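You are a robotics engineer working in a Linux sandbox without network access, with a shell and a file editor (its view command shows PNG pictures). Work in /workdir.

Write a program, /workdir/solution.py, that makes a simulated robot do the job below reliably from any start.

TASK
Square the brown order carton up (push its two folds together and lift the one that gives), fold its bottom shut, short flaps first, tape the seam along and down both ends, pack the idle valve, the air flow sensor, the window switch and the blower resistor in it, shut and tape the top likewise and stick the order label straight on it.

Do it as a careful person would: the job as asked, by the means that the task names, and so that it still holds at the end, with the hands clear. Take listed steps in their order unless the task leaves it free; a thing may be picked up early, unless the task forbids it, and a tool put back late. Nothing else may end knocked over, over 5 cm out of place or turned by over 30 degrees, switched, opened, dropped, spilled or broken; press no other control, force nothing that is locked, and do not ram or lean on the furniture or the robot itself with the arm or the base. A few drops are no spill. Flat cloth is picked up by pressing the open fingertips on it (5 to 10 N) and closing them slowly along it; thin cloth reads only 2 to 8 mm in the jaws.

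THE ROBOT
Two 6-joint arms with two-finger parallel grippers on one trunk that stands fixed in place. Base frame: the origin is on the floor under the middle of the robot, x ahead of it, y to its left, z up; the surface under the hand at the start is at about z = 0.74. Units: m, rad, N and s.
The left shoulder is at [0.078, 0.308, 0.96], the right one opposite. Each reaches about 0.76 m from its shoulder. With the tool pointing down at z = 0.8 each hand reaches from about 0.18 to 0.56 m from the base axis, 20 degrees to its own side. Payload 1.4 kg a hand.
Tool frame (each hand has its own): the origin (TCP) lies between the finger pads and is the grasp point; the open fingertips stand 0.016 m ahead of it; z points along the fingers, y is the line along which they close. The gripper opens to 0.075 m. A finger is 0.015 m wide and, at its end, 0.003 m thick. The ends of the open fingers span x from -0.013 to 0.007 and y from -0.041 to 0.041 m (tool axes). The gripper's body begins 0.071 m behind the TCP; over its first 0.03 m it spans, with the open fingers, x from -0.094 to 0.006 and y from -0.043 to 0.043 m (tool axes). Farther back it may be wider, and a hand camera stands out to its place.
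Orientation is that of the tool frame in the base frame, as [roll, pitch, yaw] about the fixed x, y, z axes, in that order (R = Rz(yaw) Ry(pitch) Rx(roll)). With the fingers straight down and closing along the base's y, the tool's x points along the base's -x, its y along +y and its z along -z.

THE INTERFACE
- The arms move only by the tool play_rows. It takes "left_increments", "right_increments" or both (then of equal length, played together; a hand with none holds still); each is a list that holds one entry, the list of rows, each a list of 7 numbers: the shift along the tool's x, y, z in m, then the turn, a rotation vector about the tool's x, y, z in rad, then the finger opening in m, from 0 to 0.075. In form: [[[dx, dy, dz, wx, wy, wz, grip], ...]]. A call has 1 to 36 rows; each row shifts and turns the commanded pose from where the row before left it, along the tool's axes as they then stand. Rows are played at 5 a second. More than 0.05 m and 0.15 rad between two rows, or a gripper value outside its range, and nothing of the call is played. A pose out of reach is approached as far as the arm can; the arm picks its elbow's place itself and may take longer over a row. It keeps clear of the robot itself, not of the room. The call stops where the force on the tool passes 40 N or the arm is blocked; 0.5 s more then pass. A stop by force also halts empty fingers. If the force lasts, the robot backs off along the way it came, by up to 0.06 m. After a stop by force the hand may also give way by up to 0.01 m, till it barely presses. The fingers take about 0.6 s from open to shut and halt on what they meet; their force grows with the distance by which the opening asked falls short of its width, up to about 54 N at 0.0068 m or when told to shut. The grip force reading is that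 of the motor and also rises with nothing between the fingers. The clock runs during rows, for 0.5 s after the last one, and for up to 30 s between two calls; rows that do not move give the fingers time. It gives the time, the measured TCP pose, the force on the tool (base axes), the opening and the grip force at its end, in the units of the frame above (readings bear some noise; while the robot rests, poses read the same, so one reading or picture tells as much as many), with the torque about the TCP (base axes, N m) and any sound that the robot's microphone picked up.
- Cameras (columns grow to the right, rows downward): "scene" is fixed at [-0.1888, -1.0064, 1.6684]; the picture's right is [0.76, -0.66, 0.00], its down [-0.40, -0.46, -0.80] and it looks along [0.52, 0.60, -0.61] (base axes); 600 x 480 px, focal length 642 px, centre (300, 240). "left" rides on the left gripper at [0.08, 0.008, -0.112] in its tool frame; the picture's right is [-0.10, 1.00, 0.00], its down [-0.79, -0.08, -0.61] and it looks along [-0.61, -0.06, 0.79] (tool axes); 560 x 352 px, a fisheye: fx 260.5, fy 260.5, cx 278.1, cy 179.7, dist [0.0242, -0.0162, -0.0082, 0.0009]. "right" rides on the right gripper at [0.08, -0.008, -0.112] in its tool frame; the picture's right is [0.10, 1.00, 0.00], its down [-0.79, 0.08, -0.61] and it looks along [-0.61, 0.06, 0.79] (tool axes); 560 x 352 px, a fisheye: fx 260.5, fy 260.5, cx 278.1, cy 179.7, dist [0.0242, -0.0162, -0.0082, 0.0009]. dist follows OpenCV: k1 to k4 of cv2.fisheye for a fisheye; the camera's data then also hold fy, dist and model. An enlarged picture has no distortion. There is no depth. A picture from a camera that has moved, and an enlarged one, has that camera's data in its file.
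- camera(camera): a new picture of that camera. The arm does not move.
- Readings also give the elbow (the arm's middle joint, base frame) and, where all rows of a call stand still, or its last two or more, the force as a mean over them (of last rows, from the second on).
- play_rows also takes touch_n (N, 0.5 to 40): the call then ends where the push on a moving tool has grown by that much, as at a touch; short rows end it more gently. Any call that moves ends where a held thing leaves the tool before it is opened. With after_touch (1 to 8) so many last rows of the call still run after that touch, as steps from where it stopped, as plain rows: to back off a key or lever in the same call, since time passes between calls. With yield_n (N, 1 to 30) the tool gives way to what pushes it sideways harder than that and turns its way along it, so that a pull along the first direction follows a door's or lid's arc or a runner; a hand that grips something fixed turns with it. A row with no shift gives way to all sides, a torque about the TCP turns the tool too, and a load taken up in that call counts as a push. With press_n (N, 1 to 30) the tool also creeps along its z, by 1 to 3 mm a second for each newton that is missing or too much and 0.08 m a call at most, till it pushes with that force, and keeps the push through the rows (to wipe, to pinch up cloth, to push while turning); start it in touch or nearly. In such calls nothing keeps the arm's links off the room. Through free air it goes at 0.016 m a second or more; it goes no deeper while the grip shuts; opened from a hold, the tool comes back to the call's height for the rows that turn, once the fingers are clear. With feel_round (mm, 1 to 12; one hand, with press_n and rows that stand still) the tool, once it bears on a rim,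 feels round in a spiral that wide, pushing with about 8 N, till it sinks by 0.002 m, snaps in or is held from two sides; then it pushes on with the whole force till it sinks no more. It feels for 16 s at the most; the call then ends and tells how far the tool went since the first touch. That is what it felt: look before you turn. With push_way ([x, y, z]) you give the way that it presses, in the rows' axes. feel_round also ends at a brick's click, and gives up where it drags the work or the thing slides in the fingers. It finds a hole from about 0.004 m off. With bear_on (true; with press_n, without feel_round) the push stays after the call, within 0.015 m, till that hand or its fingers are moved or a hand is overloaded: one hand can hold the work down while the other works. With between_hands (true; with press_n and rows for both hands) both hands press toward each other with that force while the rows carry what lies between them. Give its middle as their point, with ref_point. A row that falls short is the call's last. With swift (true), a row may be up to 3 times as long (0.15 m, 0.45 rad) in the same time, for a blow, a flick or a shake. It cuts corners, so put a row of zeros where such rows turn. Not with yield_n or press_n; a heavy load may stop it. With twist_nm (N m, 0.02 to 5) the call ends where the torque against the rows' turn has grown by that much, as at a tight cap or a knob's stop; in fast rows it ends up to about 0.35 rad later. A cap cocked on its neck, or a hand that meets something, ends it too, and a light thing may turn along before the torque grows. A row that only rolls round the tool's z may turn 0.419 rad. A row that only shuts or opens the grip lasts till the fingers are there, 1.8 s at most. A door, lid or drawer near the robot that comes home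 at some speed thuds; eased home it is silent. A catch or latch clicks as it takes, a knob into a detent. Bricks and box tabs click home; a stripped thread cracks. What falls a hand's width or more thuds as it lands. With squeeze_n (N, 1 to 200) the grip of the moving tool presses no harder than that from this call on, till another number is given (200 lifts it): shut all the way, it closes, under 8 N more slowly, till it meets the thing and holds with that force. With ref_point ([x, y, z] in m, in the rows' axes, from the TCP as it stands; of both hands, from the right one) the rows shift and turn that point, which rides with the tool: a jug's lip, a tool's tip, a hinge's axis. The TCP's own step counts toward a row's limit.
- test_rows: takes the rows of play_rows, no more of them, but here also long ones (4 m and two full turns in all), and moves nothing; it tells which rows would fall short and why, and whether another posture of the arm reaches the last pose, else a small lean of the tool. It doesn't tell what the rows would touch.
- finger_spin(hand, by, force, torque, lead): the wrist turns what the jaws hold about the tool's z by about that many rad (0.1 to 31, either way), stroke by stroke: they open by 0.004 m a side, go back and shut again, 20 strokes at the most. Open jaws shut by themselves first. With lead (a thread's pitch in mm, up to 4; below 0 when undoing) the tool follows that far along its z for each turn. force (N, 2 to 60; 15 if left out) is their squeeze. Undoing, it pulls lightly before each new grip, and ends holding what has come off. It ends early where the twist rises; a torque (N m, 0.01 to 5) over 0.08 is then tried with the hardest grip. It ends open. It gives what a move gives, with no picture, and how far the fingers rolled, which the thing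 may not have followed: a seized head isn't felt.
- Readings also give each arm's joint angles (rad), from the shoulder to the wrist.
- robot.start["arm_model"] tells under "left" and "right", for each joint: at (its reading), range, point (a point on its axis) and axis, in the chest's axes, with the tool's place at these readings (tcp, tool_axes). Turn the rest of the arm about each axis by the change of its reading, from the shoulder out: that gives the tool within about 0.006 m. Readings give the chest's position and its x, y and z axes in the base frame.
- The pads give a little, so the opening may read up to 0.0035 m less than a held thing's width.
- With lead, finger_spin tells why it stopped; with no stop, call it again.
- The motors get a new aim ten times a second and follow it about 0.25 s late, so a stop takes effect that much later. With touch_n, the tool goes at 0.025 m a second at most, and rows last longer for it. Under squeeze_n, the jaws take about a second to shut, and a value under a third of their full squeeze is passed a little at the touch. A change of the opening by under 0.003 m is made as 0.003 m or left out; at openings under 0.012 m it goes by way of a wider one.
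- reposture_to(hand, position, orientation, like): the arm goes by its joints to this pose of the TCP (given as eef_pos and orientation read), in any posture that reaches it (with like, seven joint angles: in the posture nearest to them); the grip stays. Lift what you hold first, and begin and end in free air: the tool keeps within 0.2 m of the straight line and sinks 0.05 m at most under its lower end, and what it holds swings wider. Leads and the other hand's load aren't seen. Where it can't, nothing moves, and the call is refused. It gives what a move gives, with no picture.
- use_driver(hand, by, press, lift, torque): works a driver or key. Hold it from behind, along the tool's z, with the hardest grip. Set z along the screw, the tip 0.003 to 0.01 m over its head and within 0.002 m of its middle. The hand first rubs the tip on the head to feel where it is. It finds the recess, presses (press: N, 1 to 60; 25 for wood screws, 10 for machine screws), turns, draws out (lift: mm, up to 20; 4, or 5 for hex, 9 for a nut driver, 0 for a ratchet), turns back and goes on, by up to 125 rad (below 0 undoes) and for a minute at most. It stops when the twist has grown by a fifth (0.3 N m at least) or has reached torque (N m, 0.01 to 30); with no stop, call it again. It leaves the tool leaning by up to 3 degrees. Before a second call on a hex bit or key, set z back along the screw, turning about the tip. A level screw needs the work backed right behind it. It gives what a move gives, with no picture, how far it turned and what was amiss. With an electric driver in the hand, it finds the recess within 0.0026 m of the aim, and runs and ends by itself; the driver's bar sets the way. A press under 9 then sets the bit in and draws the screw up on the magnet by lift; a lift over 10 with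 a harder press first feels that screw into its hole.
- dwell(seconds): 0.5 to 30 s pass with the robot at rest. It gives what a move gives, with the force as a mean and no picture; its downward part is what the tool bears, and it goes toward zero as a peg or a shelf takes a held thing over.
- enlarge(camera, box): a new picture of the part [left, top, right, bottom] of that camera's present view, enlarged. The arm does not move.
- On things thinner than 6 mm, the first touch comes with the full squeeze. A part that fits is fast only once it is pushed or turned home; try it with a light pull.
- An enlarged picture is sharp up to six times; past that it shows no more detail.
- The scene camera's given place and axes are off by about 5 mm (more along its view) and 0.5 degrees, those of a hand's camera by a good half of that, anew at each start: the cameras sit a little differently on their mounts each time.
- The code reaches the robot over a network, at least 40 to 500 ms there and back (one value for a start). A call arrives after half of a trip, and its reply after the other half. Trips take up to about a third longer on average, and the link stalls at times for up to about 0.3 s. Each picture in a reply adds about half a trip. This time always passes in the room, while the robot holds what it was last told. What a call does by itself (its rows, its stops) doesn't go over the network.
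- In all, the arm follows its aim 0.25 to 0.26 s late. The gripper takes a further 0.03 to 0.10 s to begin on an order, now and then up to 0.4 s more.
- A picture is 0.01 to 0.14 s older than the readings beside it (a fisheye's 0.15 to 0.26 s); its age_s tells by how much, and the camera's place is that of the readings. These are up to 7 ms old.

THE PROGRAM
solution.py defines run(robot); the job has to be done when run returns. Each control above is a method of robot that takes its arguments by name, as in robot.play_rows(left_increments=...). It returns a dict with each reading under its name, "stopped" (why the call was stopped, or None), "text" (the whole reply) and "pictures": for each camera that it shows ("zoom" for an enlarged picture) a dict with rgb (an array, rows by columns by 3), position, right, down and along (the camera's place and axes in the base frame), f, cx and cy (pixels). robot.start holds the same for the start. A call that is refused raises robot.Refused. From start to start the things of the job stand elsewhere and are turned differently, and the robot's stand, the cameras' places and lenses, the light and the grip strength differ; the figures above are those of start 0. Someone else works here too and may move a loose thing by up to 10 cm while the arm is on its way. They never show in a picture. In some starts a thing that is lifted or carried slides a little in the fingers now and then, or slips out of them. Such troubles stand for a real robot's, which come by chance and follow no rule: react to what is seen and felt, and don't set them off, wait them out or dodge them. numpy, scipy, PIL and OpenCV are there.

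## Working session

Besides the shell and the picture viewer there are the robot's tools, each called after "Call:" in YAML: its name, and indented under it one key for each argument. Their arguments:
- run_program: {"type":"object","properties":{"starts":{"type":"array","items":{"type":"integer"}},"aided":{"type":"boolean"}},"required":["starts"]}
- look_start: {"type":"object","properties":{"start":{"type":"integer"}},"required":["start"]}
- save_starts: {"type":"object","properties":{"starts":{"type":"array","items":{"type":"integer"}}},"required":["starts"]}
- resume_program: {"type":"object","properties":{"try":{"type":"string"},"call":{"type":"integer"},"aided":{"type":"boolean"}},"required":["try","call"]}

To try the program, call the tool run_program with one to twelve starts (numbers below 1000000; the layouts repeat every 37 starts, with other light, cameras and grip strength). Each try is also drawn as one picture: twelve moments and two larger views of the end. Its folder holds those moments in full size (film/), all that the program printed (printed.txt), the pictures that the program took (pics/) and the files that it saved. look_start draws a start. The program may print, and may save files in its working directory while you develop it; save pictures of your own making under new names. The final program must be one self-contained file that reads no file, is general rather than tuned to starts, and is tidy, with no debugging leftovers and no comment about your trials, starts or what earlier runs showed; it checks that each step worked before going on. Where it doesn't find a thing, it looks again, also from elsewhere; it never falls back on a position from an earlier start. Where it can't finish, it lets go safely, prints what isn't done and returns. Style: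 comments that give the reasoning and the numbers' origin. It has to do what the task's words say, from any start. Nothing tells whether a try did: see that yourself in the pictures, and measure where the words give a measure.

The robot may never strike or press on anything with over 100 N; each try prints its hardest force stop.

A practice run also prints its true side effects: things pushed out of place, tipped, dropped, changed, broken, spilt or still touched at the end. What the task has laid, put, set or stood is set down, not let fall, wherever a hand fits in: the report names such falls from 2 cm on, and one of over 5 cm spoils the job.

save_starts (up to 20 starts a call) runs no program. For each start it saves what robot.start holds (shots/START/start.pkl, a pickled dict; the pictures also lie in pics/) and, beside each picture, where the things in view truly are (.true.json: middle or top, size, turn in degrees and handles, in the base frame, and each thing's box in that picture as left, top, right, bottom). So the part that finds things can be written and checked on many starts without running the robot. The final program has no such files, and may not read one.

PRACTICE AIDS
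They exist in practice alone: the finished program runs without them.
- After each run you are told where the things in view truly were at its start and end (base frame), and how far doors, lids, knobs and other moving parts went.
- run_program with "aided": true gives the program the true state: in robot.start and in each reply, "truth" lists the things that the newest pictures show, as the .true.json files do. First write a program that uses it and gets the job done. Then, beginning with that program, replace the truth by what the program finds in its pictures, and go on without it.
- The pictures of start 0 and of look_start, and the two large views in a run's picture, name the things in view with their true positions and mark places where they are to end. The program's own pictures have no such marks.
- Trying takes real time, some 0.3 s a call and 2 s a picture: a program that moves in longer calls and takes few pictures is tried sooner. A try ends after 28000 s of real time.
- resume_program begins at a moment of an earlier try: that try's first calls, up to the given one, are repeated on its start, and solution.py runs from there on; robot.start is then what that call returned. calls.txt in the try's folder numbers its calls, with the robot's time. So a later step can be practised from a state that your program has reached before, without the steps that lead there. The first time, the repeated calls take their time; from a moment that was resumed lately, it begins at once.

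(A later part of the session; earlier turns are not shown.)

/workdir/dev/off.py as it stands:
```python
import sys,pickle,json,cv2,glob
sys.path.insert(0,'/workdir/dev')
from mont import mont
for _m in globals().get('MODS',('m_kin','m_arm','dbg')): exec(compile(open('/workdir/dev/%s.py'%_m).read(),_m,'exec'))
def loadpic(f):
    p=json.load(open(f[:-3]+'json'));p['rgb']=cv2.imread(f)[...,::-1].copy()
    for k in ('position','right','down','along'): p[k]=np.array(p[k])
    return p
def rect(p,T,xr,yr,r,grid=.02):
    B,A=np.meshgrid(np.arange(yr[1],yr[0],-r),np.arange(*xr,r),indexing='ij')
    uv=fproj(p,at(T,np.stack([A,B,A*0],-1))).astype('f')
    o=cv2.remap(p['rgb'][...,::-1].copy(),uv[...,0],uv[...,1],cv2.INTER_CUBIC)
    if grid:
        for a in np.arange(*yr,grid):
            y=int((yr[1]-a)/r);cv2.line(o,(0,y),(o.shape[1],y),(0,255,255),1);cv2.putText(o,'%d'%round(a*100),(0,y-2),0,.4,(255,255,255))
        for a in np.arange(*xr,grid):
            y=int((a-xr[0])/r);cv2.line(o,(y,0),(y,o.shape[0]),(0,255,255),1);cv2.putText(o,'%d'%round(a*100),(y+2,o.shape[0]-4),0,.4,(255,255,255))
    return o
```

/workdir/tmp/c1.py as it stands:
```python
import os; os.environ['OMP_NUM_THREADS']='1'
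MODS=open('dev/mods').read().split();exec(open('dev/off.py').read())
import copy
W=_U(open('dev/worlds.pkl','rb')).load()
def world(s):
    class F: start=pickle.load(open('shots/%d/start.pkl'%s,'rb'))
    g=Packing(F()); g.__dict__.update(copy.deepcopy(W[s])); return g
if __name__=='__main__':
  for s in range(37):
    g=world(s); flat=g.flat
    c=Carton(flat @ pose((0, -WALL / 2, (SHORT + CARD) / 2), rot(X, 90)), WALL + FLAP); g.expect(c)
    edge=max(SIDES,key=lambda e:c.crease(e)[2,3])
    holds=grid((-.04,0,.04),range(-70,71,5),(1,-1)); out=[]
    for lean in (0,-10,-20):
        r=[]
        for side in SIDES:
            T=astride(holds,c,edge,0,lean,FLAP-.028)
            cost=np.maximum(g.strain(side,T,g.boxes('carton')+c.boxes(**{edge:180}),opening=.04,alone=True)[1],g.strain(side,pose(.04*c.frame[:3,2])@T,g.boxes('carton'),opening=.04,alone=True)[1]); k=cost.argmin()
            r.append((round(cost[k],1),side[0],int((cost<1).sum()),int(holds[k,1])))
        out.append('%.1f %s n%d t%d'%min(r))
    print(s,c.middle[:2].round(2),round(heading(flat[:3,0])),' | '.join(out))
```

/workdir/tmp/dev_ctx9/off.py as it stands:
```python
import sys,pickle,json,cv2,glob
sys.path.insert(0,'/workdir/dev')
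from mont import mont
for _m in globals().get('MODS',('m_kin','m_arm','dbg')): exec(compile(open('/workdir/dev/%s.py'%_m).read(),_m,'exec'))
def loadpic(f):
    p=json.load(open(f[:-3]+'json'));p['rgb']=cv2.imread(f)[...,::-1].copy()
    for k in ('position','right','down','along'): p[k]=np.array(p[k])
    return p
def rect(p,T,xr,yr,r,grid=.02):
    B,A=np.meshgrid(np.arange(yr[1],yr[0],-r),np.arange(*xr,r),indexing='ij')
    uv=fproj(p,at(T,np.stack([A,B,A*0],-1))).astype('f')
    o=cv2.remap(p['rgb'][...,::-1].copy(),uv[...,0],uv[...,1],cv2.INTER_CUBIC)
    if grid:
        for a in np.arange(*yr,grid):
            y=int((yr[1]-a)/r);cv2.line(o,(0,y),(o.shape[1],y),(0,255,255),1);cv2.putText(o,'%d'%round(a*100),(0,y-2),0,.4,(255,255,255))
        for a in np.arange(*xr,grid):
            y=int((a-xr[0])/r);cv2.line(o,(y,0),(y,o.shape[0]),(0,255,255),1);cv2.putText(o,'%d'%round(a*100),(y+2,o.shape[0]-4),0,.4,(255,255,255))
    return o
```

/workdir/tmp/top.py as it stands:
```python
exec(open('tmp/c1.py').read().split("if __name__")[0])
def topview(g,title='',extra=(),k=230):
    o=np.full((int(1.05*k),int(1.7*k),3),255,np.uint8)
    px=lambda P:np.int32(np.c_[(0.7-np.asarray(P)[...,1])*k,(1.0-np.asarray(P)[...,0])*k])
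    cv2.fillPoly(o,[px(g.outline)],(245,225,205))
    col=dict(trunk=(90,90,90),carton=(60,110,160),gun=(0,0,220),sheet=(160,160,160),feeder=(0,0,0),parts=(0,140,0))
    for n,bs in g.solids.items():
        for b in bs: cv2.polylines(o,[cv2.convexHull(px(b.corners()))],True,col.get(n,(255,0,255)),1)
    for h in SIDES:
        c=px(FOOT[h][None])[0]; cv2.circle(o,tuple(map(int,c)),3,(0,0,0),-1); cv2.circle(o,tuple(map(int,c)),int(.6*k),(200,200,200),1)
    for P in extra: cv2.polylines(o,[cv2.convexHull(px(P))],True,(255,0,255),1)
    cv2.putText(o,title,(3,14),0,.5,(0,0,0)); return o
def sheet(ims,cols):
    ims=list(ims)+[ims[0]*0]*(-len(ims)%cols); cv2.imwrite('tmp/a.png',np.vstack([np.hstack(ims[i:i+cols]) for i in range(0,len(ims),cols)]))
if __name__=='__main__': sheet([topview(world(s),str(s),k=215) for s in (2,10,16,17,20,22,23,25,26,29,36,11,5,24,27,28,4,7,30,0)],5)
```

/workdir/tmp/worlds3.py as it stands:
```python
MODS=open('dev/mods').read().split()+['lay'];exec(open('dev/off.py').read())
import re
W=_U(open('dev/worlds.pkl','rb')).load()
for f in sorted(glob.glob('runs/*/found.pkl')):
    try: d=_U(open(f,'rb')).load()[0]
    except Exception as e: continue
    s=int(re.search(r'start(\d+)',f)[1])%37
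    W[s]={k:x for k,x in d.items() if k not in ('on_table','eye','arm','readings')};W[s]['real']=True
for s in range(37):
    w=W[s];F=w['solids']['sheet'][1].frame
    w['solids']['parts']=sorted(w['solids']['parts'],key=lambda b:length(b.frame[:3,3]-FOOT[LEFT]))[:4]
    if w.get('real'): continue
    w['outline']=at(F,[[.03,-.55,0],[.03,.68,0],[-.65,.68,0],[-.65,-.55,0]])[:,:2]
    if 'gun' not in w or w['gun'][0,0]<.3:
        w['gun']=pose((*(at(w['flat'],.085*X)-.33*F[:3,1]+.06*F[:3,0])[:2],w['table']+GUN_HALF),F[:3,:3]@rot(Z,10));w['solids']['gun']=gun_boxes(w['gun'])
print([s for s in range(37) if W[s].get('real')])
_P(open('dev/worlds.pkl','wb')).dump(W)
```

Call:
run_program:
  starts: [4,5,10,17,20,23,24,25,27,28,29,36]
  aided: true

```text
start 4: the program ran to its end; ended at 69 s after 37 calls; force stops 0; side effects: none; picture: runs/078_start4/film.png
truly, at the start (base frame, m): brown order carton middle [0.463, -0.358, 0.74], turned -102.0 degrees; idle valve middle [0.684, -0.271, 0.756], turned -60.0 degrees; brown order carton inside top [0.419, -0.349, 0.826], turned -102.0 degrees; air flow sensor middle [0.393, 0.039, 0.751], turned 114.0 degrees; window switch middle [0.492, -0.155, 0.753], turned 173.0 degrees; blower resistor middle [0.541, 0.003, 0.753], turned 75.0 degrees; order label middle [0.66, -0.148, 0.813], turned -102.0 degrees; brown order carton left bottom flap middle [0.382, -0.305, 0.746], turned to 0.0 degrees (shut 90.0, open 0.0); brown order carton front bottom flap middle [0.371, -0.339, 0.74], turned to 0.0 degrees (shut 90.0, open 0.0); brown order carton left wall middle [0.47, -0.323, 0.746], turned to 2.0 degrees (shut 90.0, open 0.0); brown order carton back bottom flap middle [0.336, -0.505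, 0.749], turned to 0.0 degrees (shut 90.0, open 0.0); brown order carton right bottom flap middle [0.333, -0.54, 0.743], turned to -0.0 degrees (shut 90.0, open 0.0); brown order carton back wall middle [0.428, -0.524, 0.749], turned to 178.0 degrees (shut 90.0, open 0.0); brown order carton left top flap middle [0.558, -0.342, 0.746], turned to 0.0 degrees (shut 90.0, open 0.0); brown order carton front top flap middle [0.555, -0.377, 0.74], turned to 0.0 degrees (shut 90.0, open 0.0); brown order carton right wall middle [0.421, -0.559, 0.743], turned to 2.0 degrees (shut 90.0, open 0.0)
truly, at the end (base frame, m): brown order carton middle [0.463, -0.358, 0.74], turned -102.0 degrees; idle valve middle [0.684, -0.271, 0.756], turned -60.0 degrees; brown order carton inside top [0.419, -0.349, 0.826], turned -102.0 degrees; air flow sensor middle [0.393, 0.039, 0.751], turned 114.0 degrees; window switch middle [0.492, -0.155, 0.753], turned 173.0 degrees; blower resistor middle [0.541, 0.003, 0.753], turned 75.0 degrees; order label middle [0.66, -0.148, 0.813], turned -102.0 degrees; brown order carton back bottom flap middle [0.336, -0.505, 0.749], turned to 0.0 degrees (shut 90.0, open 0.0); brown order carton right bottom flap middle [0.333, -0.54, 0.743], turned to -0.0 degrees (shut 90.0, open 0.0); brown order carton back wall middle [0.428, -0.524, 0.749], turned to 178.0 degrees (shut 90.0, open 0.0); brown order carton front bottom flap middle [0.371, -0.339, 0.74], turned to 0.0 degrees (shut 90.0, open 0.0); brown order carton left bottom flap middle [0.382, -0.305, 0.746], turned to 0.0 degrees (shut 90.0, open 0.0); brown order carton right wall middle [0.421, -0.559, 0.743], turned to 2.0 degrees (shut 90.0, open 0.0)
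truly, parts that move: brown order carton left bottom flap turns from 90 (shut) to 0 (open) degrees: 0 at the start, 0 to 0 on the way, 0 at the end; brown order carton front bottom flap turns from 90 (shut) to 0 (open) degrees: 0 at the start, 0 to 0 on the way, 0 at the end; brown order carton left wall turns from 90 (shut) to 0 (open) degrees: 2 at the start, 2 to 2 on the way, 2 at the end; brown order carton back bottom flap turns from 90 (shut) to 0 (open) degrees: 0 at the start, 0 to 0 on the way, 0 at the end; brown order carton right bottom flap turns from 90 (shut) to 0 (open) degrees: -0 at the start, -0 to -0 on the way, -0 at the end; brown order carton back wall turns from 90 (shut) to 0 (open) degrees: 178 at the start, 178 to 178 on the way, 178 at the end; brown order carton left top flap turns from 90 (shut) to 0 (open) degrees: 0 at the start, 0 to 0 on the way, 0 at the end; brown order carton front top flap turns from 90 (shut) to 0 (open) degrees: 0 at the start, 0 to 0 on the way, 0 at the end
DONE 1

start 5: the program ran to its end; ended at 78 s after 37 calls; force stops 0; side effects: none; picture: runs/078_start5/film.png
truly, at the start (base frame, m): brown order carton middle [0.434, -0.283, 0.732], turned -116.0 degrees; idle valve middle [0.32, -0.05, 0.748], turned -5.0 degrees; brown order carton inside top [0.394, -0.264, 0.819], turned -116.0 degrees; air flow sensor middle [0.493, -0.061, 0.743], turned 116.0 degrees; window switch middle [0.566, 0.063, 0.746], turned -129.0 degrees; blower resistor middle [0.466, 0.115, 0.745], turned 19.0 degrees; order label middle [0.669, -0.108, 0.805], turned -68.0 degrees; brown order carton front bottom flap middle [0.35, -0.242, 0.732], turned to 0.0 degrees (shut 90.0, open 0.0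); brown order carton left bottom flap middle [0.368, -0.212, 0.739], turned to 0.0 degrees (shut 90.0, open 0.0); brown order carton back bottom flap middle [0.275, -0.395, 0.742], turned to 0.0 degrees (shut 90.0, open 0.0); brown order carton left wall middle [0.449, -0.252, 0.739], turned to 2.0 degrees (shut 90.0, open 0.0); brown order carton right bottom flap middle [0.263, -0.428, 0.735], turned to -0.0 degrees (shut 90.0, open 0.0); brown order carton back wall middle [0.36, -0.436, 0.742], turned to 178.0 degrees (shut 90.0, open 0.0); brown order carton right wall middle [0.344, -0.468, 0.735], turned to 2.0 degrees (shut 90.0, open 0.0); brown order carton left top flap middle [0.53, -0.291, 0.739], turned to 0.0 degrees (shut 90.0, open 0.0); brown order carton front top flap middle [0.518, -0.324, 0.732], turned to 0.0 degrees (shut 90.0, open 0.0)
truly, at the end (base frame, m): brown order carton middle [0.434, -0.283, 0.732], turned -116.0 degrees; idle valve middle [0.32, -0.05, 0.748], turned -5.0 degrees; brown order carton inside top [0.394, -0.264, 0.819], turned -116.0 degrees; air flow sensor middle [0.493, -0.061, 0.743], turned 116.0 degrees; window switch middle [0.566, 0.063, 0.746], turned -129.0 degrees; blower resistor middle [0.466, 0.115, 0.745], turned 19.0 degrees; order label middle [0.669, -0.108, 0.805], turned -68.0 degrees; brown order carton back bottom flap middle [0.275, -0.395, 0.742], turned to 0.0 degrees (shut 90.0, open 0.0); brown order carton right bottom flap middle [0.263, -0.428, 0.735], turned to -0.0 degrees (shut 90.0, open 0.0); brown order carton back wall middle [0.36, -0.436, 0.742], turned to 178.0 degrees (shut 90.0, open 0.0); brown order carton right wall middle [0.344, -0.468, 0.735], turned to 2.0 degrees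 (shut 90.0, open 0.0); brown order carton back top flap middle [0.444, -0.477, 0.742], turned to 0.0 degrees (shut 90.0, open 0.0); brown order carton right top flap middle [0.425, -0.507, 0.735], turned to -0.0 degrees (shut 90.0, open 0.0)
truly, parts that move: brown order carton front bottom flap turns from 90 (shut) to 0 (open) degrees: 0 at the start, 0 to 0 on the way, 0 at the end; brown order carton left bottom flap turns from 90 (shut) to 0 (open) degrees: 0 at the start, 0 to 0 on the way, 0 at the end; brown order carton back bottom flap turns from 90 (shut) to 0 (open) degrees: 0 at the start, 0 to 0 on the way, 0 at the end; brown order carton left wall turns from 90 (shut) to 0 (open) degrees: 2 at the start, 2 to 2 on the way, 2 at the end; brown order carton right bottom flap turns from 90 (shut) to 0 (open) degrees: -0 at the start, -0 to -0 on the way, -0 at the end; brown order carton back wall turns from 90 (shut) to 0 (open) degrees: 178 at the start, 178 to 178 on the way, 178 at the end; brown order carton right wall turns from 90 (shut) to 0 (open) degrees: 2 at the start, 2 to 2 on the way, 2 at the end; brown order carton left top flap turns from 90 (shut) to 0 (open) degrees: 0 at the start, 0 to 0 on the way, 0 at the end
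DONE 1

start 10: the program ran to its end; ended at 84 s after 37 calls; force stops 0; side effects: none; picture: runs/078_start10/film.png
truly, at the start (base frame, m): brown order carton middle [0.478, -0.214, 0.741], turned -54.0 degrees; idle valve middle [0.491, 0.044, 0.757], turned -6.0 degrees; brown order carton inside top [0.442, -0.24, 0.827], turned -54.0 degrees; air flow sensor middle [0.372, -0.018, 0.752], turned -130.0 degrees; window switch middle [0.361, 0.134, 0.754], turned 146.0 degrees; blower resistor middle [0.467, 0.156, 0.754], turned 75.0 degrees; order label middle [0.607, 0.078, 0.814], turned -59.0 degrees; brown order carton left bottom flap middle [0.384, -0.238, 0.748], turned to 0.0 degrees (shut 90.0, open 0.0); brown order carton front bottom flap middle [0.402, -0.268, 0.741], turned to 0.0 degrees (shut 90.0, open 0.0); brown order carton left wall middle [0.457, -0.185, 0.748], turned to 2.0 degrees (shut 90.0, open 0.0); brown order carton back bottom flap middle [0.501, -0.406, 0.751], turned to 0.0 degrees (shut 90.0, open 0.0); brown order carton back wall middle [0.577, -0.351, 0.751], turned to 178.0 degrees (shut 90.0, open 0.0); brown order carton left top flap middle [0.53, -0.132, 0.748], turned to 0.0 degrees (shut 90.0, open 0.0); brown order carton front top flap middle [0.554, -0.159, 0.741], turned to 0.0 degrees (shut 90.0, open 0.0); brown order carton back top flap middle [0.653, -0.297, 0.751], turned to 0.0 degrees (shut 90.0, open 0.0)
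truly, at the end (base frame, m): brown order carton middle [0.478, -0.214, 0.741], turned -54.0 degrees; idle valve middle [0.491, 0.044, 0.757], turned -6.0 degrees; brown order carton inside top [0.442, -0.24, 0.827], turned -54.0 degrees; air flow sensor middle [0.372, -0.018, 0.752], turned -130.0 degrees; window switch middle [0.361, 0.134, 0.754], turned 146.0 degrees; blower resistor middle [0.467, 0.156, 0.754], turned 75.0 degrees; order label middle [0.607, 0.078, 0.814], turned -59.0 degrees; brown order carton back bottom flap middle [0.501, -0.406, 0.751], turned to 0.0 degrees (shut 90.0, open 0.0); brown order carton front bottom flap middle [0.402, -0.268, 0.741], turned to 0.0 degrees (shut 90.0, open 0.0); brown order carton left bottom flap middle [0.384, -0.238, 0.748], turned to 0.0 degrees (shut 90.0, open 0.0)
truly, parts that move: brown order carton left bottom flap turns from 90 (shut) to 0 (open) degrees: 0 at the start, 0 to 0 on the way, 0 at the end; brown order carton front bottom flap turns from 90 (shut) to 0 (open) degrees: 0 at the start, 0 to 0 on the way, 0 at the end; brown order carton left wall turns from 90 (shut) to 0 (open) degrees: 2 at the start, 2 to 2 on the way, 2 at the end; brown order carton back bottom flap turns from 90 (shut) to 0 (open) degrees: 0 at the start, 0 to 0 on the way, 0 at the end; brown order carton back wall turns from 90 (shut) to 0 (open) degrees: 178 at the start, 178 to 178 on the way, 178 at the end; brown order carton left top flap turns from 90 (shut) to 0 (open) degrees: 0 at the start, 0 to 0 on the way, 0 at the end; brown order carton front top flap turns from 90 (shut) to 0 (open) degrees: 0 at the start, 0 to 0 on the way, 0 at the end; brown order carton back top flap turns from 90 (shut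) to 0 (open) degrees: 0 at the start, 0 to 0 on the way, 0 at the end
DONE 1

start 17: the program ran to its end; ended at 81 s after 37 calls; force stops 0; side effects: none; picture: runs/078_start17/film.png
truly, at the start (base frame, m): brown order carton middle [0.366, -0.083, 0.734], turned -74.0 degrees; idle valve middle [0.588, 0.187, 0.75], turned -16.0 degrees; brown order carton inside top [0.323, -0.096, 0.821], turned -74.0 degrees; air flow sensor middle [0.303, 0.08, 0.745], turned 30.0 degrees; window switch middle [0.339, 0.28, 0.748], turned 52.0 degrees; blower resistor middle [0.248, 0.209, 0.747], turned 161.0 degrees; order label middle [0.464, 0.338, 0.807], turned -104.0 degrees; brown order carton left bottom flap middle [0.27, -0.074, 0.741], turned to 0.0 degrees (shut 90.0, open 0.0); brown order carton front bottom flap middle [0.275, -0.109, 0.734], turned to 0.0 degrees (shut 90.0, open 0.0); brown order carton left wall middle [0.356, -0.05, 0.741], turned to 2.0 degrees (shut 90.0, open 0.0); brown order carton back bottom flap middle [0.322, -0.272, 0.744], turned to 0.0 degrees (shut 90.0, open 0.0); brown order carton left top flap middle [0.443, -0.025, 0.741], turned to 0.0 degrees (shut 90.0, open 0.0); brown order carton front top flap middle [0.456, -0.058, 0.734], turned to 0.0 degrees (shut 90.0, open 0.0); brown order carton back wall middle [0.412, -0.247, 0.744], turned to 178.0 degrees (shut 90.0, open 0.0); brown order carton right bottom flap middle [0.335, -0.305, 0.737], turned to -0.0 degrees (shut 90.0, open 0.0); label feeder middle [0.489, 0.331, 0.77], turned -104.0 degrees
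truly, at the end (base frame, m): brown order carton middle [0.366, -0.083, 0.734], turned -74.0 degrees; idle valve middle [0.588, 0.187, 0.75], turned -16.0 degrees; brown order carton inside top [0.323, -0.096, 0.821], turned -74.0 degrees; air flow sensor middle [0.303, 0.08, 0.745], turned 30.0 degrees; window switch middle [0.339, 0.28, 0.748], turned 52.0 degrees; blower resistor middle [0.248, 0.209, 0.747], turned 161.0 degrees; order label middle [0.464, 0.338, 0.807], turned -104.0 degrees; label feeder middle [0.489, 0.331, 0.77], turned -104.0 degrees; brown order carton right bottom flap middle [0.335, -0.305, 0.737], turned to -0.0 degrees (shut 90.0, open 0.0); brown order carton back bottom flap middle [0.322, -0.272, 0.744], turned to 0.0 degrees (shut 90.0, open 0.0); brown order carton right wall middle [0.421, -0.281, 0.737], turned to 2.0 degrees (shut 90.0, open 0.0)
truly, parts that move: brown order carton left bottom flap turns from 90 (shut) to 0 (open) degrees: 0 at the start, 0 to 0 on the way, 0 at the end; brown order carton front bottom flap turns from 90 (shut) to 0 (open) degrees: 0 at the start, 0 to 0 on the way, 0 at the end; brown order carton left wall turns from 90 (shut) to 0 (open) degrees: 2 at the start, 2 to 2 on the way, 2 at the end; brown order carton back bottom flap turns from 90 (shut) to 0 (open) degrees: 0 at the start, 0 to 0 on the way, 0 at the end; brown order carton left top flap turns from 90 (shut) to 0 (open) degrees: 0 at the start, 0 to 0 on the way, 0 at the end; brown order carton front top flap turns from 90 (shut) to 0 (open) degrees: 0 at the start, 0 to 0 on the way, 0 at the end; brown order carton back wall turns from 90 (shut) to 0 (open) degrees: 178 at the start, 178 to 178 on the way, 178 at the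 end; brown order carton right bottom flap turns from 90 (shut) to 0 (open) degrees: -0 at the start, -0 to -0 on the way, -0 at the end
DONE 1

start 20: the program ran to its end; ended at 81 s after 37 calls; force stops 0; side effects: none; picture: runs/078_start20/film.png
truly, at the start (base frame, m): brown order carton middle [0.519, -0.246, 0.745], turned -87.0 degrees; idle valve middle [0.554, 0.025, 0.761], turned 127.0 degrees; brown order carton inside top [0.475, -0.248, 0.831], turned -87.0 degrees; air flow sensor middle [0.643, 0.179, 0.756], turned -126.0 degrees; window switch middle [0.443, 0.12, 0.758], turned -14.0 degrees; blower resistor middle [0.409, 0.038, 0.758], turned -79.0 degrees; order label middle [0.734, 0.016, 0.818], turned -127.0 degrees; brown order carton left bottom flap middle [0.428, -0.215, 0.752], turned to 0.0 degrees (shut 90.0, open 0.0); brown order carton front bottom flap middle [0.426, -0.251, 0.745], turned to 0.0 degrees (shut 90.0, open 0.0); brown order carton left wall middle [0.518, -0.211, 0.752], turned to 2.0 degrees (shut 90.0, open 0.0); brown order carton back bottom flap middle [0.434, -0.42, 0.754], turned to 0.0 degrees (shut 90.0, open 0.0); brown order carton left top flap middle [0.607, -0.206, 0.752], turned to 0.0 degrees (shut 90.0, open 0.0); brown order carton front top flap middle [0.613, -0.241, 0.745], turned to 0.0 degrees (shut 90.0, open 0.0); brown order carton back wall middle [0.528, -0.416, 0.754], turned to 178.0 degrees (shut 90.0, open 0.0)
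truly, at the end (base frame, m): brown order carton middle [0.519, -0.246, 0.745], turned -87.0 degrees; idle valve middle [0.554, 0.025, 0.761], turned 127.0 degrees; brown order carton inside top [0.475, -0.248, 0.831], turned -87.0 degrees; air flow sensor middle [0.643, 0.179, 0.756], turned -126.0 degrees; window switch middle [0.443, 0.12, 0.758], turned -14.0 degrees; blower resistor middle [0.409, 0.038, 0.758], turned -79.0 degrees; order label middle [0.734, 0.016, 0.818], turned -127.0 degrees; brown order carton back bottom flap middle [0.434, -0.42, 0.754], turned to 0.0 degrees (shut 90.0, open 0.0)
truly, parts that move: brown order carton left bottom flap turns from 90 (shut) to 0 (open) degrees: 0 at the start, 0 to 0 on the way, 0 at the end; brown order carton front bottom flap turns from 90 (shut) to 0 (open) degrees: 0 at the start, 0 to 0 on the way, 0 at the end; brown order carton left wall turns from 90 (shut) to 0 (open) degrees: 2 at the start, 2 to 2 on the way, 2 at the end; brown order carton back bottom flap turns from 90 (shut) to 0 (open) degrees: 0 at the start, 0 to 0 on the way, 0 at the end; brown order carton left top flap turns from 90 (shut) to 0 (open) degrees: 0 at the start, 0 to 0 on the way, 0 at the end; brown order carton front top flap turns from 90 (shut) to 0 (open) degrees: 0 at the start, 0 to 0 on the way, 0 at the end; brown order carton back wall turns from 90 (shut) to 0 (open) degrees: 178 at the start, 178 to 178 on the way, 178 at the end; brown order carton right bottom flap turns from 90 (shut) to 0 (open) degrees: -0 at the start, -0 to -0 on the way, -0 at the end
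DONE 1

start 23: the program ran to its end; ended at 71 s after 37 calls; force stops 0; side effects: none; picture: runs/078_start23/film.png
truly, at the start (base frame, m): brown order carton middle [0.437, -0.13, 0.744], turned 2.0 degrees; idle valve middle [0.369, 0.198, 0.76], turned 168.0 degrees; brown order carton inside top [0.438, -0.175, 0.83], turned 2.0 degrees; air flow sensor middle [0.323, 0.104, 0.755], turned -137.0 degrees; window switch middle [0.492, 0.129, 0.757], turned -70.0 degrees; blower resistor middle [0.48, 0.248, 0.757], turned -179.0 degrees; order label middle [0.602, 0.204, 0.817], turned -74.0 degrees; brown order carton left wall middle [0.402, -0.131, 0.751], turned to 2.0 degrees (shut 90.0, open 0.0); brown order carton left top flap middle [0.399, -0.041, 0.751], turned to 0.0 degrees (shut 90.0, open 0.0); brown order carton left bottom flap middle [0.405, -0.221, 0.751], turned to 0.0 degrees (shut 90.0, open 0.0); brown order carton front top flap middle [0.434, -0.036, 0.744], turned to 0.0 degrees (shut 90.0, open 0.0); brown order carton front bottom flap middle [0.44, -0.224, 0.744], turned to 0.0 degrees (shut 90.0, open 0.0); brown order carton back wall middle [0.607, -0.124, 0.754], turned to 178.0 degrees (shut 90.0, open 0.0); brown order carton back top flap middle [0.603, -0.03, 0.754], turned to 0.0 degrees (shut 90.0, open 0.0); brown order carton back bottom flap middle [0.61, -0.218, 0.754], turned to 0.0 degrees (shut 90.0, open 0.0); brown order carton right top flap middle [0.639, -0.033, 0.747], turned to -0.0 degrees (shut 90.0, open 0.0)
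truly, at the end (base frame, m): brown order carton middle [0.437, -0.13, 0.744], turned 2.0 degrees; idle valve middle [0.369, 0.198, 0.76], turned 168.0 degrees; brown order carton inside top [0.438, -0.175, 0.83], turned 2.0 degrees; air flow sensor middle [0.323, 0.104, 0.755], turned -137.0 degrees; window switch middle [0.492, 0.129, 0.757], turned -70.0 degrees; blower resistor middle [0.48, 0.248, 0.757], turned -179.0 degrees; order label middle [0.602, 0.204, 0.817], turned -74.0 degrees
truly, parts that move: brown order carton left wall turns from 90 (shut) to 0 (open) degrees: 2 at the start, 2 to 2 on the way, 2 at the end; brown order carton left top flap turns from 90 (shut) to 0 (open) degrees: 0 at the start, 0 to 0 on the way, 0 at the end; brown order carton left bottom flap turns from 90 (shut) to 0 (open) degrees: 0 at the start, 0 to 0 on the way, 0 at the end; brown order carton front top flap turns from 90 (shut) to 0 (open) degrees: 0 at the start, 0 to 0 on the way, 0 at the end; brown order carton front bottom flap turns from 90 (shut) to 0 (open) degrees: 0 at the start, 0 to 0 on the way, 0 at the end; brown order carton back wall turns from 90 (shut) to 0 (open) degrees: 178 at the start, 178 to 178 on the way, 178 at the end; brown order carton back top flap turns from 90 (shut) to 0 (open) degrees: 0 at the start, 0 to 0 on the way, 0 at the end; brown order carton back bottom flap turns from 90 (shut) to 0 (open) degrees: 0 at the start, 0 to 0 on the way, 0 at the end
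DONE 1

start 24: the program ran to its end; ended at 71 s after 37 calls; force stops 0; side effects: none; picture: runs/078_start24/film.png
truly, at the start (base frame, m): brown order carton middle [0.518, -0.235, 0.733], turned -88.0 degrees; idle valve middle [0.561, 0.025, 0.75], turned -164.0 degrees; brown order carton inside top [0.473, -0.237, 0.82], turned -88.0 degrees; air flow sensor middle [0.472, 0.066, 0.745], turned 61.0 degrees; window switch middle [0.508, 0.189, 0.747], turned 120.0 degrees; blower resistor middle [0.726, 0.162, 0.747], turned -56.0 degrees; order label middle [0.705, -0.009, 0.807], turned -88.0 degrees; brown order carton left bottom flap middle [0.427, -0.203, 0.74], turned to 0.0 degrees (shut 90.0, open 0.0); brown order carton front bottom flap middle [0.424, -0.238, 0.733], turned to 0.0 degrees (shut 90.0, open 0.0); brown order carton left wall middle [0.517, -0.2, 0.74], turned to 2.0 degrees (shut 90.0, open 0.0); brown order carton back bottom flap middle [0.43, -0.408, 0.743], turned to 0.0 degrees (shut 90.0, open 0.0); brown order carton back wall middle [0.524, -0.405, 0.743], turned to 178.0 degrees (shut 90.0, open 0.0); brown order carton left top flap middle [0.607, -0.197, 0.74], turned to 0.0 degrees (shut 90.0, open 0.0); brown order carton front top flap middle [0.612, -0.232, 0.733], turned to 0.0 degrees (shut 90.0, open 0.0); brown order carton back top flap middle [0.617, -0.402, 0.743], turned to 0.0 degrees (shut 90.0, open 0.0); red tape gun middle [0.474, -0.599, 0.761], turned -2.0 degrees
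truly, at the end (base frame, m): brown order carton middle [0.518, -0.235, 0.733], turned -88.0 degrees; idle valve middle [0.561, 0.025, 0.75], turned -164.0 degrees; brown order carton inside top [0.473, -0.237, 0.82], turned -88.0 degrees; air flow sensor middle [0.472, 0.066, 0.745], turned 61.0 degrees; window switch middle [0.508, 0.189, 0.747], turned 120.0 degrees; blower resistor middle [0.726, 0.162, 0.747], turned -56.0 degrees; order label middle [0.705, -0.009, 0.807], turned -88.0 degrees; brown order carton back bottom flap middle [0.43, -0.408, 0.743], turned to 0.0 degrees (shut 90.0, open 0.0)
truly, parts that move: brown order carton left bottom flap turns from 90 (shut) to 0 (open) degrees: 0 at the start, 0 to 0 on the way, 0 at the end; brown order carton front bottom flap turns from 90 (shut) to 0 (open) degrees: 0 at the start, 0 to 0 on the way, 0 at the end; brown order carton left wall turns from 90 (shut) to 0 (open) degrees: 2 at the start, 2 to 2 on the way, 2 at the end; brown order carton back bottom flap turns from 90 (shut) to 0 (open) degrees: 0 at the start, 0 to 0 on the way, 0 at the end; brown order carton back wall turns from 90 (shut) to 0 (open) degrees: 178 at the start, 178 to 178 on the way, 178 at the end; brown order carton left top flap turns from 90 (shut) to 0 (open) degrees: 0 at the start, 0 to 0 on the way, 0 at the end; brown order carton front top flap turns from 90 (shut) to 0 (open) degrees: 0 at the start, 0 to 0 on the way, 0 at the end; brown order carton back top flap turns from 90 (shut) to 0 (open) degrees: 0 at the start, 0 to 0 on the way, 0 at the end
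DONE 1

start 25: the program ran to its end; ended at 87 s after 37 calls; force stops 0; side effects: none; picture: runs/078_start25/film.png
truly, at the start (base frame, m): brown order carton middle [0.544, -0.265, 0.734], turned -124.0 degrees; idle valve middle [0.526, -0.046, 0.751], turned -144.0 degrees; brown order carton inside top [0.507, -0.24, 0.821], turned -124.0 degrees; air flow sensor middle [0.716, 0.11, 0.746], turned 92.0 degrees; window switch middle [0.496, 0.15, 0.748], turned -44.0 degrees; blower resistor middle [0.538, 0.05, 0.748], turned -13.0 degrees; order label middle [0.742, -0.047, 0.808], turned -129.0 degrees; brown order carton back bottom flap middle [0.371, -0.353, 0.744], turned to 0.0 degrees (shut 90.0, open 0.0); brown order carton front bottom flap middle [0.466, -0.212, 0.734], turned to 0.0 degrees (shut 90.0, open 0.0); brown order carton right bottom flap middle [0.355, -0.385, 0.737], turned to -0.0 degrees (shut 90.0, open 0.0); brown order carton left bottom flap middle [0.489, -0.185, 0.741], turned to 0.0 degrees (shut 90.0, open 0.0); brown order carton back wall middle [0.449, -0.406, 0.744], turned to 178.0 degrees (shut 90.0, open 0.0); brown order carton left wall middle [0.563, -0.236, 0.741], turned to 2.0 degrees (shut 90.0, open 0.0); brown order carton back top flap middle [0.527, -0.458, 0.744], turned to 0.0 degrees (shut 90.0, open 0.0); brown order carton front top flap middle [0.621, -0.317, 0.734], turned to 0.0 degrees (shut 90.0, open 0.0); brown order carton left top flap middle [0.638, -0.286, 0.741], turned to 0.0 degrees (shut 90.0, open 0.0)
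truly, at the end (base frame, m): brown order carton middle [0.544, -0.265, 0.734], turned -124.0 degrees; idle valve middle [0.526, -0.046, 0.751], turned -144.0 degrees; brown order carton inside top [0.507, -0.24, 0.821], turned -124.0 degrees; air flow sensor middle [0.716, 0.11, 0.746], turned 92.0 degrees; window switch middle [0.496, 0.15, 0.748], turned -44.0 degrees; blower resistor middle [0.538, 0.05, 0.748], turned -13.0 degrees; order label middle [0.742, -0.047, 0.808], turned -129.0 degrees; brown order carton right bottom flap middle [0.355, -0.385, 0.737], turned to -0.0 degrees (shut 90.0, open 0.0); brown order carton back bottom flap middle [0.371, -0.353, 0.744], turned to 0.0 degrees (shut 90.0, open 0.0); brown order carton back wall middle [0.449, -0.406, 0.744], turned to 178.0 degrees (shut 90.0, open 0.0)
truly, parts that move: brown order carton back bottom flap turns from 90 (shut) to 0 (open) degrees: 0 at the start, 0 to 0 on the way, 0 at the end; brown order carton front bottom flap turns from 90 (shut) to 0 (open) degrees: 0 at the start, 0 to 0 on the way, 0 at the end; brown order carton right bottom flap turns from 90 (shut) to 0 (open) degrees: -0 at the start, -0 to -0 on the way, -0 at the end; brown order carton left bottom flap turns from 90 (shut) to 0 (open) degrees: 0 at the start, 0 to 0 on the way, 0 at the end; brown order carton back wall turns from 90 (shut) to 0 (open) degrees: 178 at the start, 178 to 178 on the way, 178 at the end; brown order carton left wall turns from 90 (shut) to 0 (open) degrees: 2 at the start, 2 to 2 on the way, 2 at the end; brown order carton back top flap turns from 90 (shut) to 0 (open) degrees: 0 at the start, 0 to 0 on the way, 0 at the end; brown order carton front top flap turns from 90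 (shut) to 0 (open) degrees: 0 at the start, 0 to 0 on the way, 0 at the end
DONE 1

start 27: the program ran to its end; ended at 74 s after 37 calls; force stops 0; side effects: none; picture: runs/078_start27/film.png
truly, at the start (base frame, m): brown order carton middle [0.388, 0.017, 0.748], turned -74.0 degrees; idle valve middle [0.5, 0.39, 0.764], turned -130.0 degrees; brown order carton inside top [0.345, 0.005, 0.835], turned -74.0 degrees; air flow sensor middle [0.36, 0.38, 0.759], turned 38.0 degrees; window switch middle [0.505, 0.233, 0.762], turned 109.0 degrees; blower resistor middle [0.677, 0.101, 0.761], turned -153.0 degrees; order label middle [0.629, 0.211, 0.822], turned -85.0 degrees; brown order carton left wall middle [0.378, 0.051, 0.755], turned to 2.0 degrees (shut 90.0, open 0.0); brown order carton right bottom flap middle [0.359, -0.205, 0.751], turned to -0.0 degrees (shut 90.0, open 0.0); brown order carton left bottom flap middle [0.291, 0.025, 0.755], turned to 0.0 degrees (shut 90.0, open 0.0); brown order carton left top flap middle [0.464, 0.076, 0.755], turned to 0.0 degrees (shut 90.0, open 0.0); brown order carton back bottom flap middle [0.346, -0.172, 0.758], turned to 0.0 degrees (shut 90.0, open 0.0); brown order carton front bottom flap middle [0.298, -0.009, 0.748], turned to 0.0 degrees (shut 90.0, open 0.0); brown order carton front top flap middle [0.478, 0.044, 0.748], turned to 0.0 degrees (shut 90.0, open 0.0); brown order carton back wall middle [0.436, -0.146, 0.758], turned to 178.0 degrees (shut 90.0, open 0.0); label feeder middle [0.655, 0.213, 0.784], turned -85.0 degrees
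truly, at the end (base frame, m): brown order carton middle [0.388, 0.017, 0.748], turned -74.0 degrees; idle valve middle [0.5, 0.39, 0.764], turned -130.0 degrees; brown order carton inside top [0.345, 0.005, 0.835], turned -74.0 degrees; air flow sensor middle [0.36, 0.38, 0.759], turned 38.0 degrees; window switch middle [0.505, 0.233, 0.762], turned 109.0 degrees; blower resistor middle [0.677, 0.101, 0.761], turned -153.0 degrees; order label middle [0.629, 0.211, 0.822], turned -85.0 degrees
truly, parts that move: brown order carton left wall turns from 90 (shut) to 0 (open) degrees: 2 at the start, 2 to 2 on the way, 2 at the end; brown order carton right bottom flap turns from 90 (shut) to 0 (open) degrees: -0 at the start, -0 to -0 on the way, -0 at the end; brown order carton left bottom flap turns from 90 (shut) to 0 (open) degrees: 0 at the start, 0 to 0 on the way, 0 at the end; brown order carton left top flap turns from 90 (shut) to 0 (open) degrees: 0 at the start, 0 to 0 on the way, 0 at the end; brown order carton back bottom flap turns from 90 (shut) to 0 (open) degrees: 0 at the start, 0 to 0 on the way, 0 at the end; brown order carton front bottom flap turns from 90 (shut) to 0 (open) degrees: 0 at the start, 0 to 0 on the way, 0 at the end; brown order carton front top flap turns from 90 (shut) to 0 (open) degrees: 0 at the start, 0 to 0 on the way, 0 at the end; brown order carton back wall turns from 90 (shut) to 0 (open) degrees: 178 at the start, 178 to 178 on the way, 178 at the end
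DONE 1

start 28: the program ran to its end; ended at 76 s after 37 calls; force stops 0; side effects: none; picture: runs/078_start28/film.png
truly, at the start (base frame, m): brown order carton middle [0.461, -0.226, 0.75], turned -93.0 degrees; idle valve middle [0.557, -0.022, 0.766], turned -55.0 degrees; brown order carton inside top [0.417, -0.224, 0.837], turned -93.0 degrees; air flow sensor middle [0.529, 0.106, 0.761], turned -31.0 degrees; window switch middle [0.437, 0.024, 0.764], turned -122.0 degrees; blower resistor middle [0.697, 0.144, 0.763], turned 141.0 degrees; order label middle [0.729, -0.006, 0.823], turned -108.0 degrees; brown order carton front bottom flap middle [0.368, -0.221, 0.75], turned to 0.0 degrees (shut 90.0, open 0.0); brown order carton left bottom flap middle [0.374, -0.186, 0.757], turned to 0.0 degrees (shut 90.0, open 0.0); brown order carton back bottom flap middle [0.358, -0.391, 0.76], turned to 0.0 degrees (shut 90.0, open 0.0); brown order carton left wall middle [0.463, -0.191, 0.757], turned to 2.0 degrees (shut 90.0, open 0.0); brown order carton back wall middle [0.452, -0.396, 0.76], turned to 178.0 degrees (shut 90.0, open 0.0); brown order carton left top flap middle [0.553, -0.196, 0.757], turned to 0.0 degrees (shut 90.0, open 0.0); brown order carton front top flap middle [0.555, -0.232, 0.75], turned to 0.0 degrees (shut 90.0, open 0.0); brown order carton back top flap middle [0.546, -0.401, 0.76], turned to 0.0 degrees (shut 90.0, open 0.0); red tape gun middle [0.463, -0.608, 0.777], turned -18.0 degrees
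truly, at the end (base frame, m): brown order carton middle [0.461, -0.226, 0.75], turned -93.0 degrees; idle valve middle [0.557, -0.022, 0.766], turned -55.0 degrees; brown order carton inside top [0.417, -0.224, 0.837], turned -93.0 degrees; air flow sensor middle [0.529, 0.106, 0.761], turned -31.0 degrees; window switch middle [0.437, 0.024, 0.764], turned -122.0 degrees; blower resistor middle [0.697, 0.144, 0.763], turned 141.0 degrees; order label middle [0.729, -0.006, 0.823], turned -108.0 degrees; brown order carton back bottom flap middle [0.358, -0.391, 0.76], turned to 0.0 degrees (shut 90.0, open 0.0); brown order carton back wall middle [0.452, -0.396, 0.76], turned to 178.0 degrees (shut 90.0, open 0.0); red tape gun middle [0.463, -0.608, 0.777], turned -18.0 degrees
truly, parts that move: brown order carton front bottom flap turns from 90 (shut) to 0 (open) degrees: 0 at the start, 0 to 0 on the way, 0 at the end; brown order carton left bottom flap turns from 90 (shut) to 0 (open) degrees: 0 at the start, 0 to 0 on the way, 0 at the end; brown order carton back bottom flap turns from 90 (shut) to 0 (open) degrees: 0 at the start, 0 to 0 on the way, 0 at the end; brown order carton left wall turns from 90 (shut) to 0 (open) degrees: 2 at the start, 2 to 2 on the way, 2 at the end; brown order carton back wall turns from 90 (shut) to 0 (open) degrees: 178 at the start, 178 to 178 on the way, 178 at the end; brown order carton left top flap turns from 90 (shut) to 0 (open) degrees: 0 at the start, 0 to 0 on the way, 0 at the end; brown order carton front top flap turns from 90 (shut) to 0 (open) degrees: 0 at the start, 0 to 0 on the way, 0 at the end; brown order carton back top flap turns from 90 (shut) to 0 (open) degrees: 0 at the start, 0 to 0 on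 the way, 0 at the end
DONE 1

start 29: the program ran to its end; ended at 71 s after 37 calls; force stops 0; side effects: none; picture: runs/078_start29/film.png
truly, at the start (base frame, m): brown order carton middle [0.499, -0.179, 0.743], turned -76.0 degrees; idle valve middle [0.757, -0.128, 0.759], turned 103.0 degrees; brown order carton inside top [0.456, -0.189, 0.83], turned -76.0 degrees; air flow sensor middle [0.597, 0.058, 0.754], turned 2.0 degrees; window switch middle [0.475, 0.014, 0.757], turned -21.0 degrees; blower resistor middle [0.468, 0.131, 0.756], turned -107.0 degrees; order label middle [0.759, 0.041, 0.816], turned -128.0 degrees; brown order carton left bottom flap middle [0.404, -0.165, 0.75], turned to 0.0 degrees (shut 90.0, open 0.0); brown order carton front bottom flap middle [0.408, -0.201, 0.743], turned to 0.0 degrees (shut 90.0, open 0.0); brown order carton back bottom flap middle [0.448, -0.366, 0.753], turned to 0.0 degrees (shut 90.0, open 0.0); brown order carton left wall middle [0.491, -0.144, 0.75], turned to 2.0 degrees (shut 90.0, open 0.0); brown order carton back wall middle [0.539, -0.344, 0.753], turned to 178.0 degrees (shut 90.0, open 0.0); brown order carton left top flap middle [0.578, -0.123, 0.75], turned to 0.0 degrees (shut 90.0, open 0.0); brown order carton front top flap middle [0.59, -0.157, 0.743], turned to 0.0 degrees (shut 90.0, open 0.0); brown order carton back top flap middle [0.63, -0.322, 0.753], turned to 0.0 degrees (shut 90.0, open 0.0)
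truly, at the end (base frame, m): brown order carton middle [0.499, -0.179, 0.743], turned -76.0 degrees; idle valve middle [0.757, -0.128, 0.759], turned 103.0 degrees; brown order carton inside top [0.456, -0.189, 0.83], turned -76.0 degrees; air flow sensor middle [0.597, 0.058, 0.754], turned 2.0 degrees; window switch middle [0.475, 0.014, 0.757], turned -21.0 degrees; blower resistor middle [0.468, 0.131, 0.756], turned -107.0 degrees; order label middle [0.759, 0.041, 0.816], turned -128.0 degrees; brown order carton back bottom flap middle [0.448, -0.366, 0.753], turned to 0.0 degrees (shut 90.0, open 0.0)
truly, parts that move: brown order carton left bottom flap turns from 90 (shut) to 0 (open) degrees: 0 at the start, 0 to 0 on the way, 0 at the end; brown order carton front bottom flap turns from 90 (shut) to 0 (open) degrees: 0 at the start, 0 to 0 on the way, 0 at the end; brown order carton back bottom flap turns from 90 (shut) to 0 (open) degrees: 0 at the start, 0 to 0 on the way, 0 at the end; brown order carton left wall turns from 90 (shut) to 0 (open) degrees: 2 at the start, 2 to 2 on the way, 2 at the end; brown order carton back wall turns from 90 (shut) to 0 (open) degrees: 178 at the start, 178 to 178 on the way, 178 at the end; brown order carton left top flap turns from 90 (shut) to 0 (open) degrees: 0 at the start, 0 to 0 on the way, 0 at the end; brown order carton front top flap turns from 90 (shut) to 0 (open) degrees: 0 at the start, 0 to 0 on the way, 0 at the end; brown order carton back top flap turns from 90 (shut) to 0 (open) degrees: 0 at the start, 0 to 0 on the way, 0 at the end
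DONE 1

start 36: the program ran to its end; ended at 70 s after 37 calls; force stops 0; side effects: none; picture: runs/078_start36/film.png
truly, at the start (base frame, m): brown order carton middle [0.341, -0.238, 0.75], turned -59.0 degrees; idle valve middle [0.395, 0.064, 0.766], turned 153.0 degrees; brown order carton inside top [0.303, -0.261, 0.836], turned -59.0 degrees; air flow sensor middle [0.277, 0.03, 0.761], turned 16.0 degrees; window switch middle [0.394, -0.031, 0.763], turned -163.0 degrees; blower resistor middle [0.444, 0.166, 0.763], turned 11.0 degrees; order label middle [0.628, -0.067, 0.823], turned -54.0 degrees; brown order carton left bottom flap middle [0.246, -0.254, 0.757], turned to 0.0 degrees (shut 90.0, open 0.0); brown order carton front bottom flap middle [0.261, -0.286, 0.75], turned to 0.0 degrees (shut 90.0, open 0.0); brown order carton left wall middle [0.323, -0.208, 0.757], turned to 2.0 degrees (shut 90.0, open 0.0); brown order carton left top flap middle [0.4, -0.162, 0.757], turned to 0.0 degrees (shut 90.0, open 0.0); brown order carton front top flap middle [0.422, -0.19, 0.75], turned to 0.0 degrees (shut 90.0, open 0.0); brown order carton back bottom flap middle [0.348, -0.432, 0.76], turned to 0.0 degrees (shut 90.0, open 0.0); brown order carton back wall middle [0.429, -0.384, 0.76], turned to 178.0 degrees (shut 90.0, open 0.0); brown order carton right bottom flap middle [0.369, -0.46, 0.753], turned to -0.0 degrees (shut 90.0, open 0.0); brown order carton back top flap middle [0.509, -0.335, 0.76], turned to 0.0 degrees (shut 90.0, open 0.0)
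truly, at the end (base frame, m): brown order carton middle [0.341, -0.238, 0.75], turned -59.0 degrees; idle valve middle [0.395, 0.064, 0.766], turned 153.0 degrees; brown order carton inside top [0.303, -0.261, 0.836], turned -59.0 degrees; air flow sensor middle [0.277, 0.03, 0.761], turned 16.0 degrees; window switch middle [0.394, -0.031, 0.763], turned -163.0 degrees; blower resistor middle [0.444, 0.166, 0.763], turned 11.0 degrees; order label middle [0.628, -0.067, 0.823], turned -54.0 degrees; brown order carton back bottom flap middle [0.348, -0.432, 0.76], turned to 0.0 degrees (shut 90.0, open 0.0); brown order carton right bottom flap middle [0.369, -0.46, 0.753], turned to -0.0 degrees (shut 90.0, open 0.0); brown order carton back wall middle [0.429, -0.384, 0.76], turned to 178.0 degrees (shut 90.0, open 0.0); brown order carton front bottom flap middle [0.261, -0.286, 0.75], turned to 0.0 degrees (shut 90.0, open 0.0); brown order carton left bottom flap middle [0.246, -0.254, 0.757], turned to 0.0 degrees (shut 90.0, open 0.0); red tape gun middle [0.433, -0.606, 0.777], turned 12.0 degrees
truly, parts that move: brown order carton left bottom flap turns from 90 (shut) to 0 (open) degrees: 0 at the start, 0 to 0 on the way, 0 at the end; brown order carton front bottom flap turns from 90 (shut) to 0 (open) degrees: 0 at the start, 0 to 0 on the way, 0 at the end; brown order carton left wall turns from 90 (shut) to 0 (open) degrees: 2 at the start, 2 to 2 on the way, 2 at the end; brown order carton left top flap turns from 90 (shut) to 0 (open) degrees: 0 at the start, 0 to 0 on the way, 0 at the end; brown order carton front top flap turns from 90 (shut) to 0 (open) degrees: 0 at the start, 0 to 0 on the way, 0 at the end; brown order carton back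 bottom flap turns from 90 (shut) to 0 (open) degrees: 0 at the start, 0 to 0 on the way, 0 at the end; brown order carton back wall turns from 90 (shut) to 0 (open) degrees: 178 at the start, 178 to 178 on the way, 178 at the end; brown order carton right bottom flap turns from 90 (shut) to 0 (open) degrees: -0 at the start, -0 to -0 on the way, -0 at the end
DONE 1
```

```bash
cd /workdir; python3 tmp/worlds3.py; for s in 4 5 10 17 20 23 24 25 27 28 29 36; do echo -n "$s "; grep -E "gun match|parts \[" runs/078_start$s/log.txt | tr '\n' ' ' | cut -c1-210; echo; done | grep .; sed -i 's/for s in (2,10,16.*)\],5)/for s in (2,10,17,20,23,25,29,36,11,5,24,27,28,4,7)],5)/' tmp/top.py; python3 tmp/top.py
```

```text
[1, 2, 3, 4, 5, 7, 8, 9, 10, 11, 12, 17, 20, 23, 24, 25, 27, 28, 29, 30, 36]
4   gun match 0.96 [ 0.399 -0.789  0.762]   parts [29] 0.683 -0.257 y-52 m0.84 | 0.487 -0.148 y-3 m0.91 | 0.528 0.014 y75 m0.83 | 0.384 0.044 y-65 m0.72 
5   gun match 0.97 [ 0.47  -0.778  0.753]   parts [29] 0.567 0.069 y51 m0.94 | 0.318 -0.049 y3 m0.83 | 0.463 0.119 y19 m0.69 | 0.495 -0.057 y-62 m0.68 
10   gun match 0.98 [ 0.652 -0.622  0.764] [-16. -13.  -4.] 0.8   parts [29] 0.487 0.034 y-1 m0.85 | 0.358 0.131 y-36 m0.95 | 0.462 0.150 y75 m0.86 | 0.367 -0.024 y48 m0.62 
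17   gun match 0.96 [ 0.56  -0.472  0.759] [-17.  -3.  -2.] 0.6   parts [29] 0.334 0.282 y52 m0.93 | 0.588 0.182 y-10 m0.91 | 0.240 0.210 y-18 m0.86 | 0.293 0.082 y32 m0.68 
20   gun match 0.97 [ 0.513 -0.591  0.767] [-5.  1. -5.] 0.6   parts [29] 0.552 0.027 y-46 m0.71 | 0.432 0.124 y-13 m0.86 | 0.396 0.041 y-81 m0.82 | 0.636 0.185 y51 m0.61 
23   gun match 0.97 [ 0.598 -0.468  0.768] [-2. 11. -3.] 2.1   parts [29] 0.478 0.135 y-69 m0.92 | 0.466 0.255 y2 m0.90 | 0.359 0.204 y-4 m0.75 | 0.310 0.110 y40 m0.74 
24   gun match 0.97 [ 0.491 -0.588  0.754] [17. 11. -7.] 3.0   parts [29] 0.716 0.176 y-49 m0.65 | 0.568 0.042 y23 m0.60 | 0.502 0.203 y-58 m0.64 
25   gun match 0.98 [ 0.551 -0.646  0.758] [-24. -14.  -4.] -0.0   parts [29] 0.496 0.138 y-47 m0.92 | 0.524 -0.060 y36 m0.83 | 0.536 0.035 y-14 m0.55 | 0.715 0.090 y-82 m0.54 
27   gun match 0.96 [ 0.659 -0.515  0.77 ] [ -5. -15.  -5.] -1.0   parts [29] 0.521 0.218 y-72 m0.87 | 0.687 0.083 y27 m0.78 | 0.528 0.382 y55 m0.66 | 0.380 0.370 y39 m0.39 
28   gun match 0.95 [ 0.456 -0.61   0.773] [-7. -2. -4.] 1.2   parts [29] 0.547 -0.026 y-52 m0.76 | 0.426 0.022 y59 m0.93 | 0.678 0.141 y-39 m0.86 | 0.513 0.108 y-35 m0.60 
29   gun match 0.98 [ 0.581 -0.703  0.76 ] [-23. -33. -10.] -1.2   parts [29] 0.761 -0.165 y73 m0.83 | 0.484 -0.006 y-23 m0.89 | 0.479 0.112 y68 m0.85 | 0.603 0.033 y0 m0.57 
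36   gun match 0.96 [ 0.432 -0.604  0.773] [-1.  2. -4.] 1.9   parts [29] 0.391 -0.031 y20 m0.93 | 0.395 0.066 y-21 m0.80 | 0.439 0.167 y10 m0.72 | 0.271 0.031 y18 m0.61 
```

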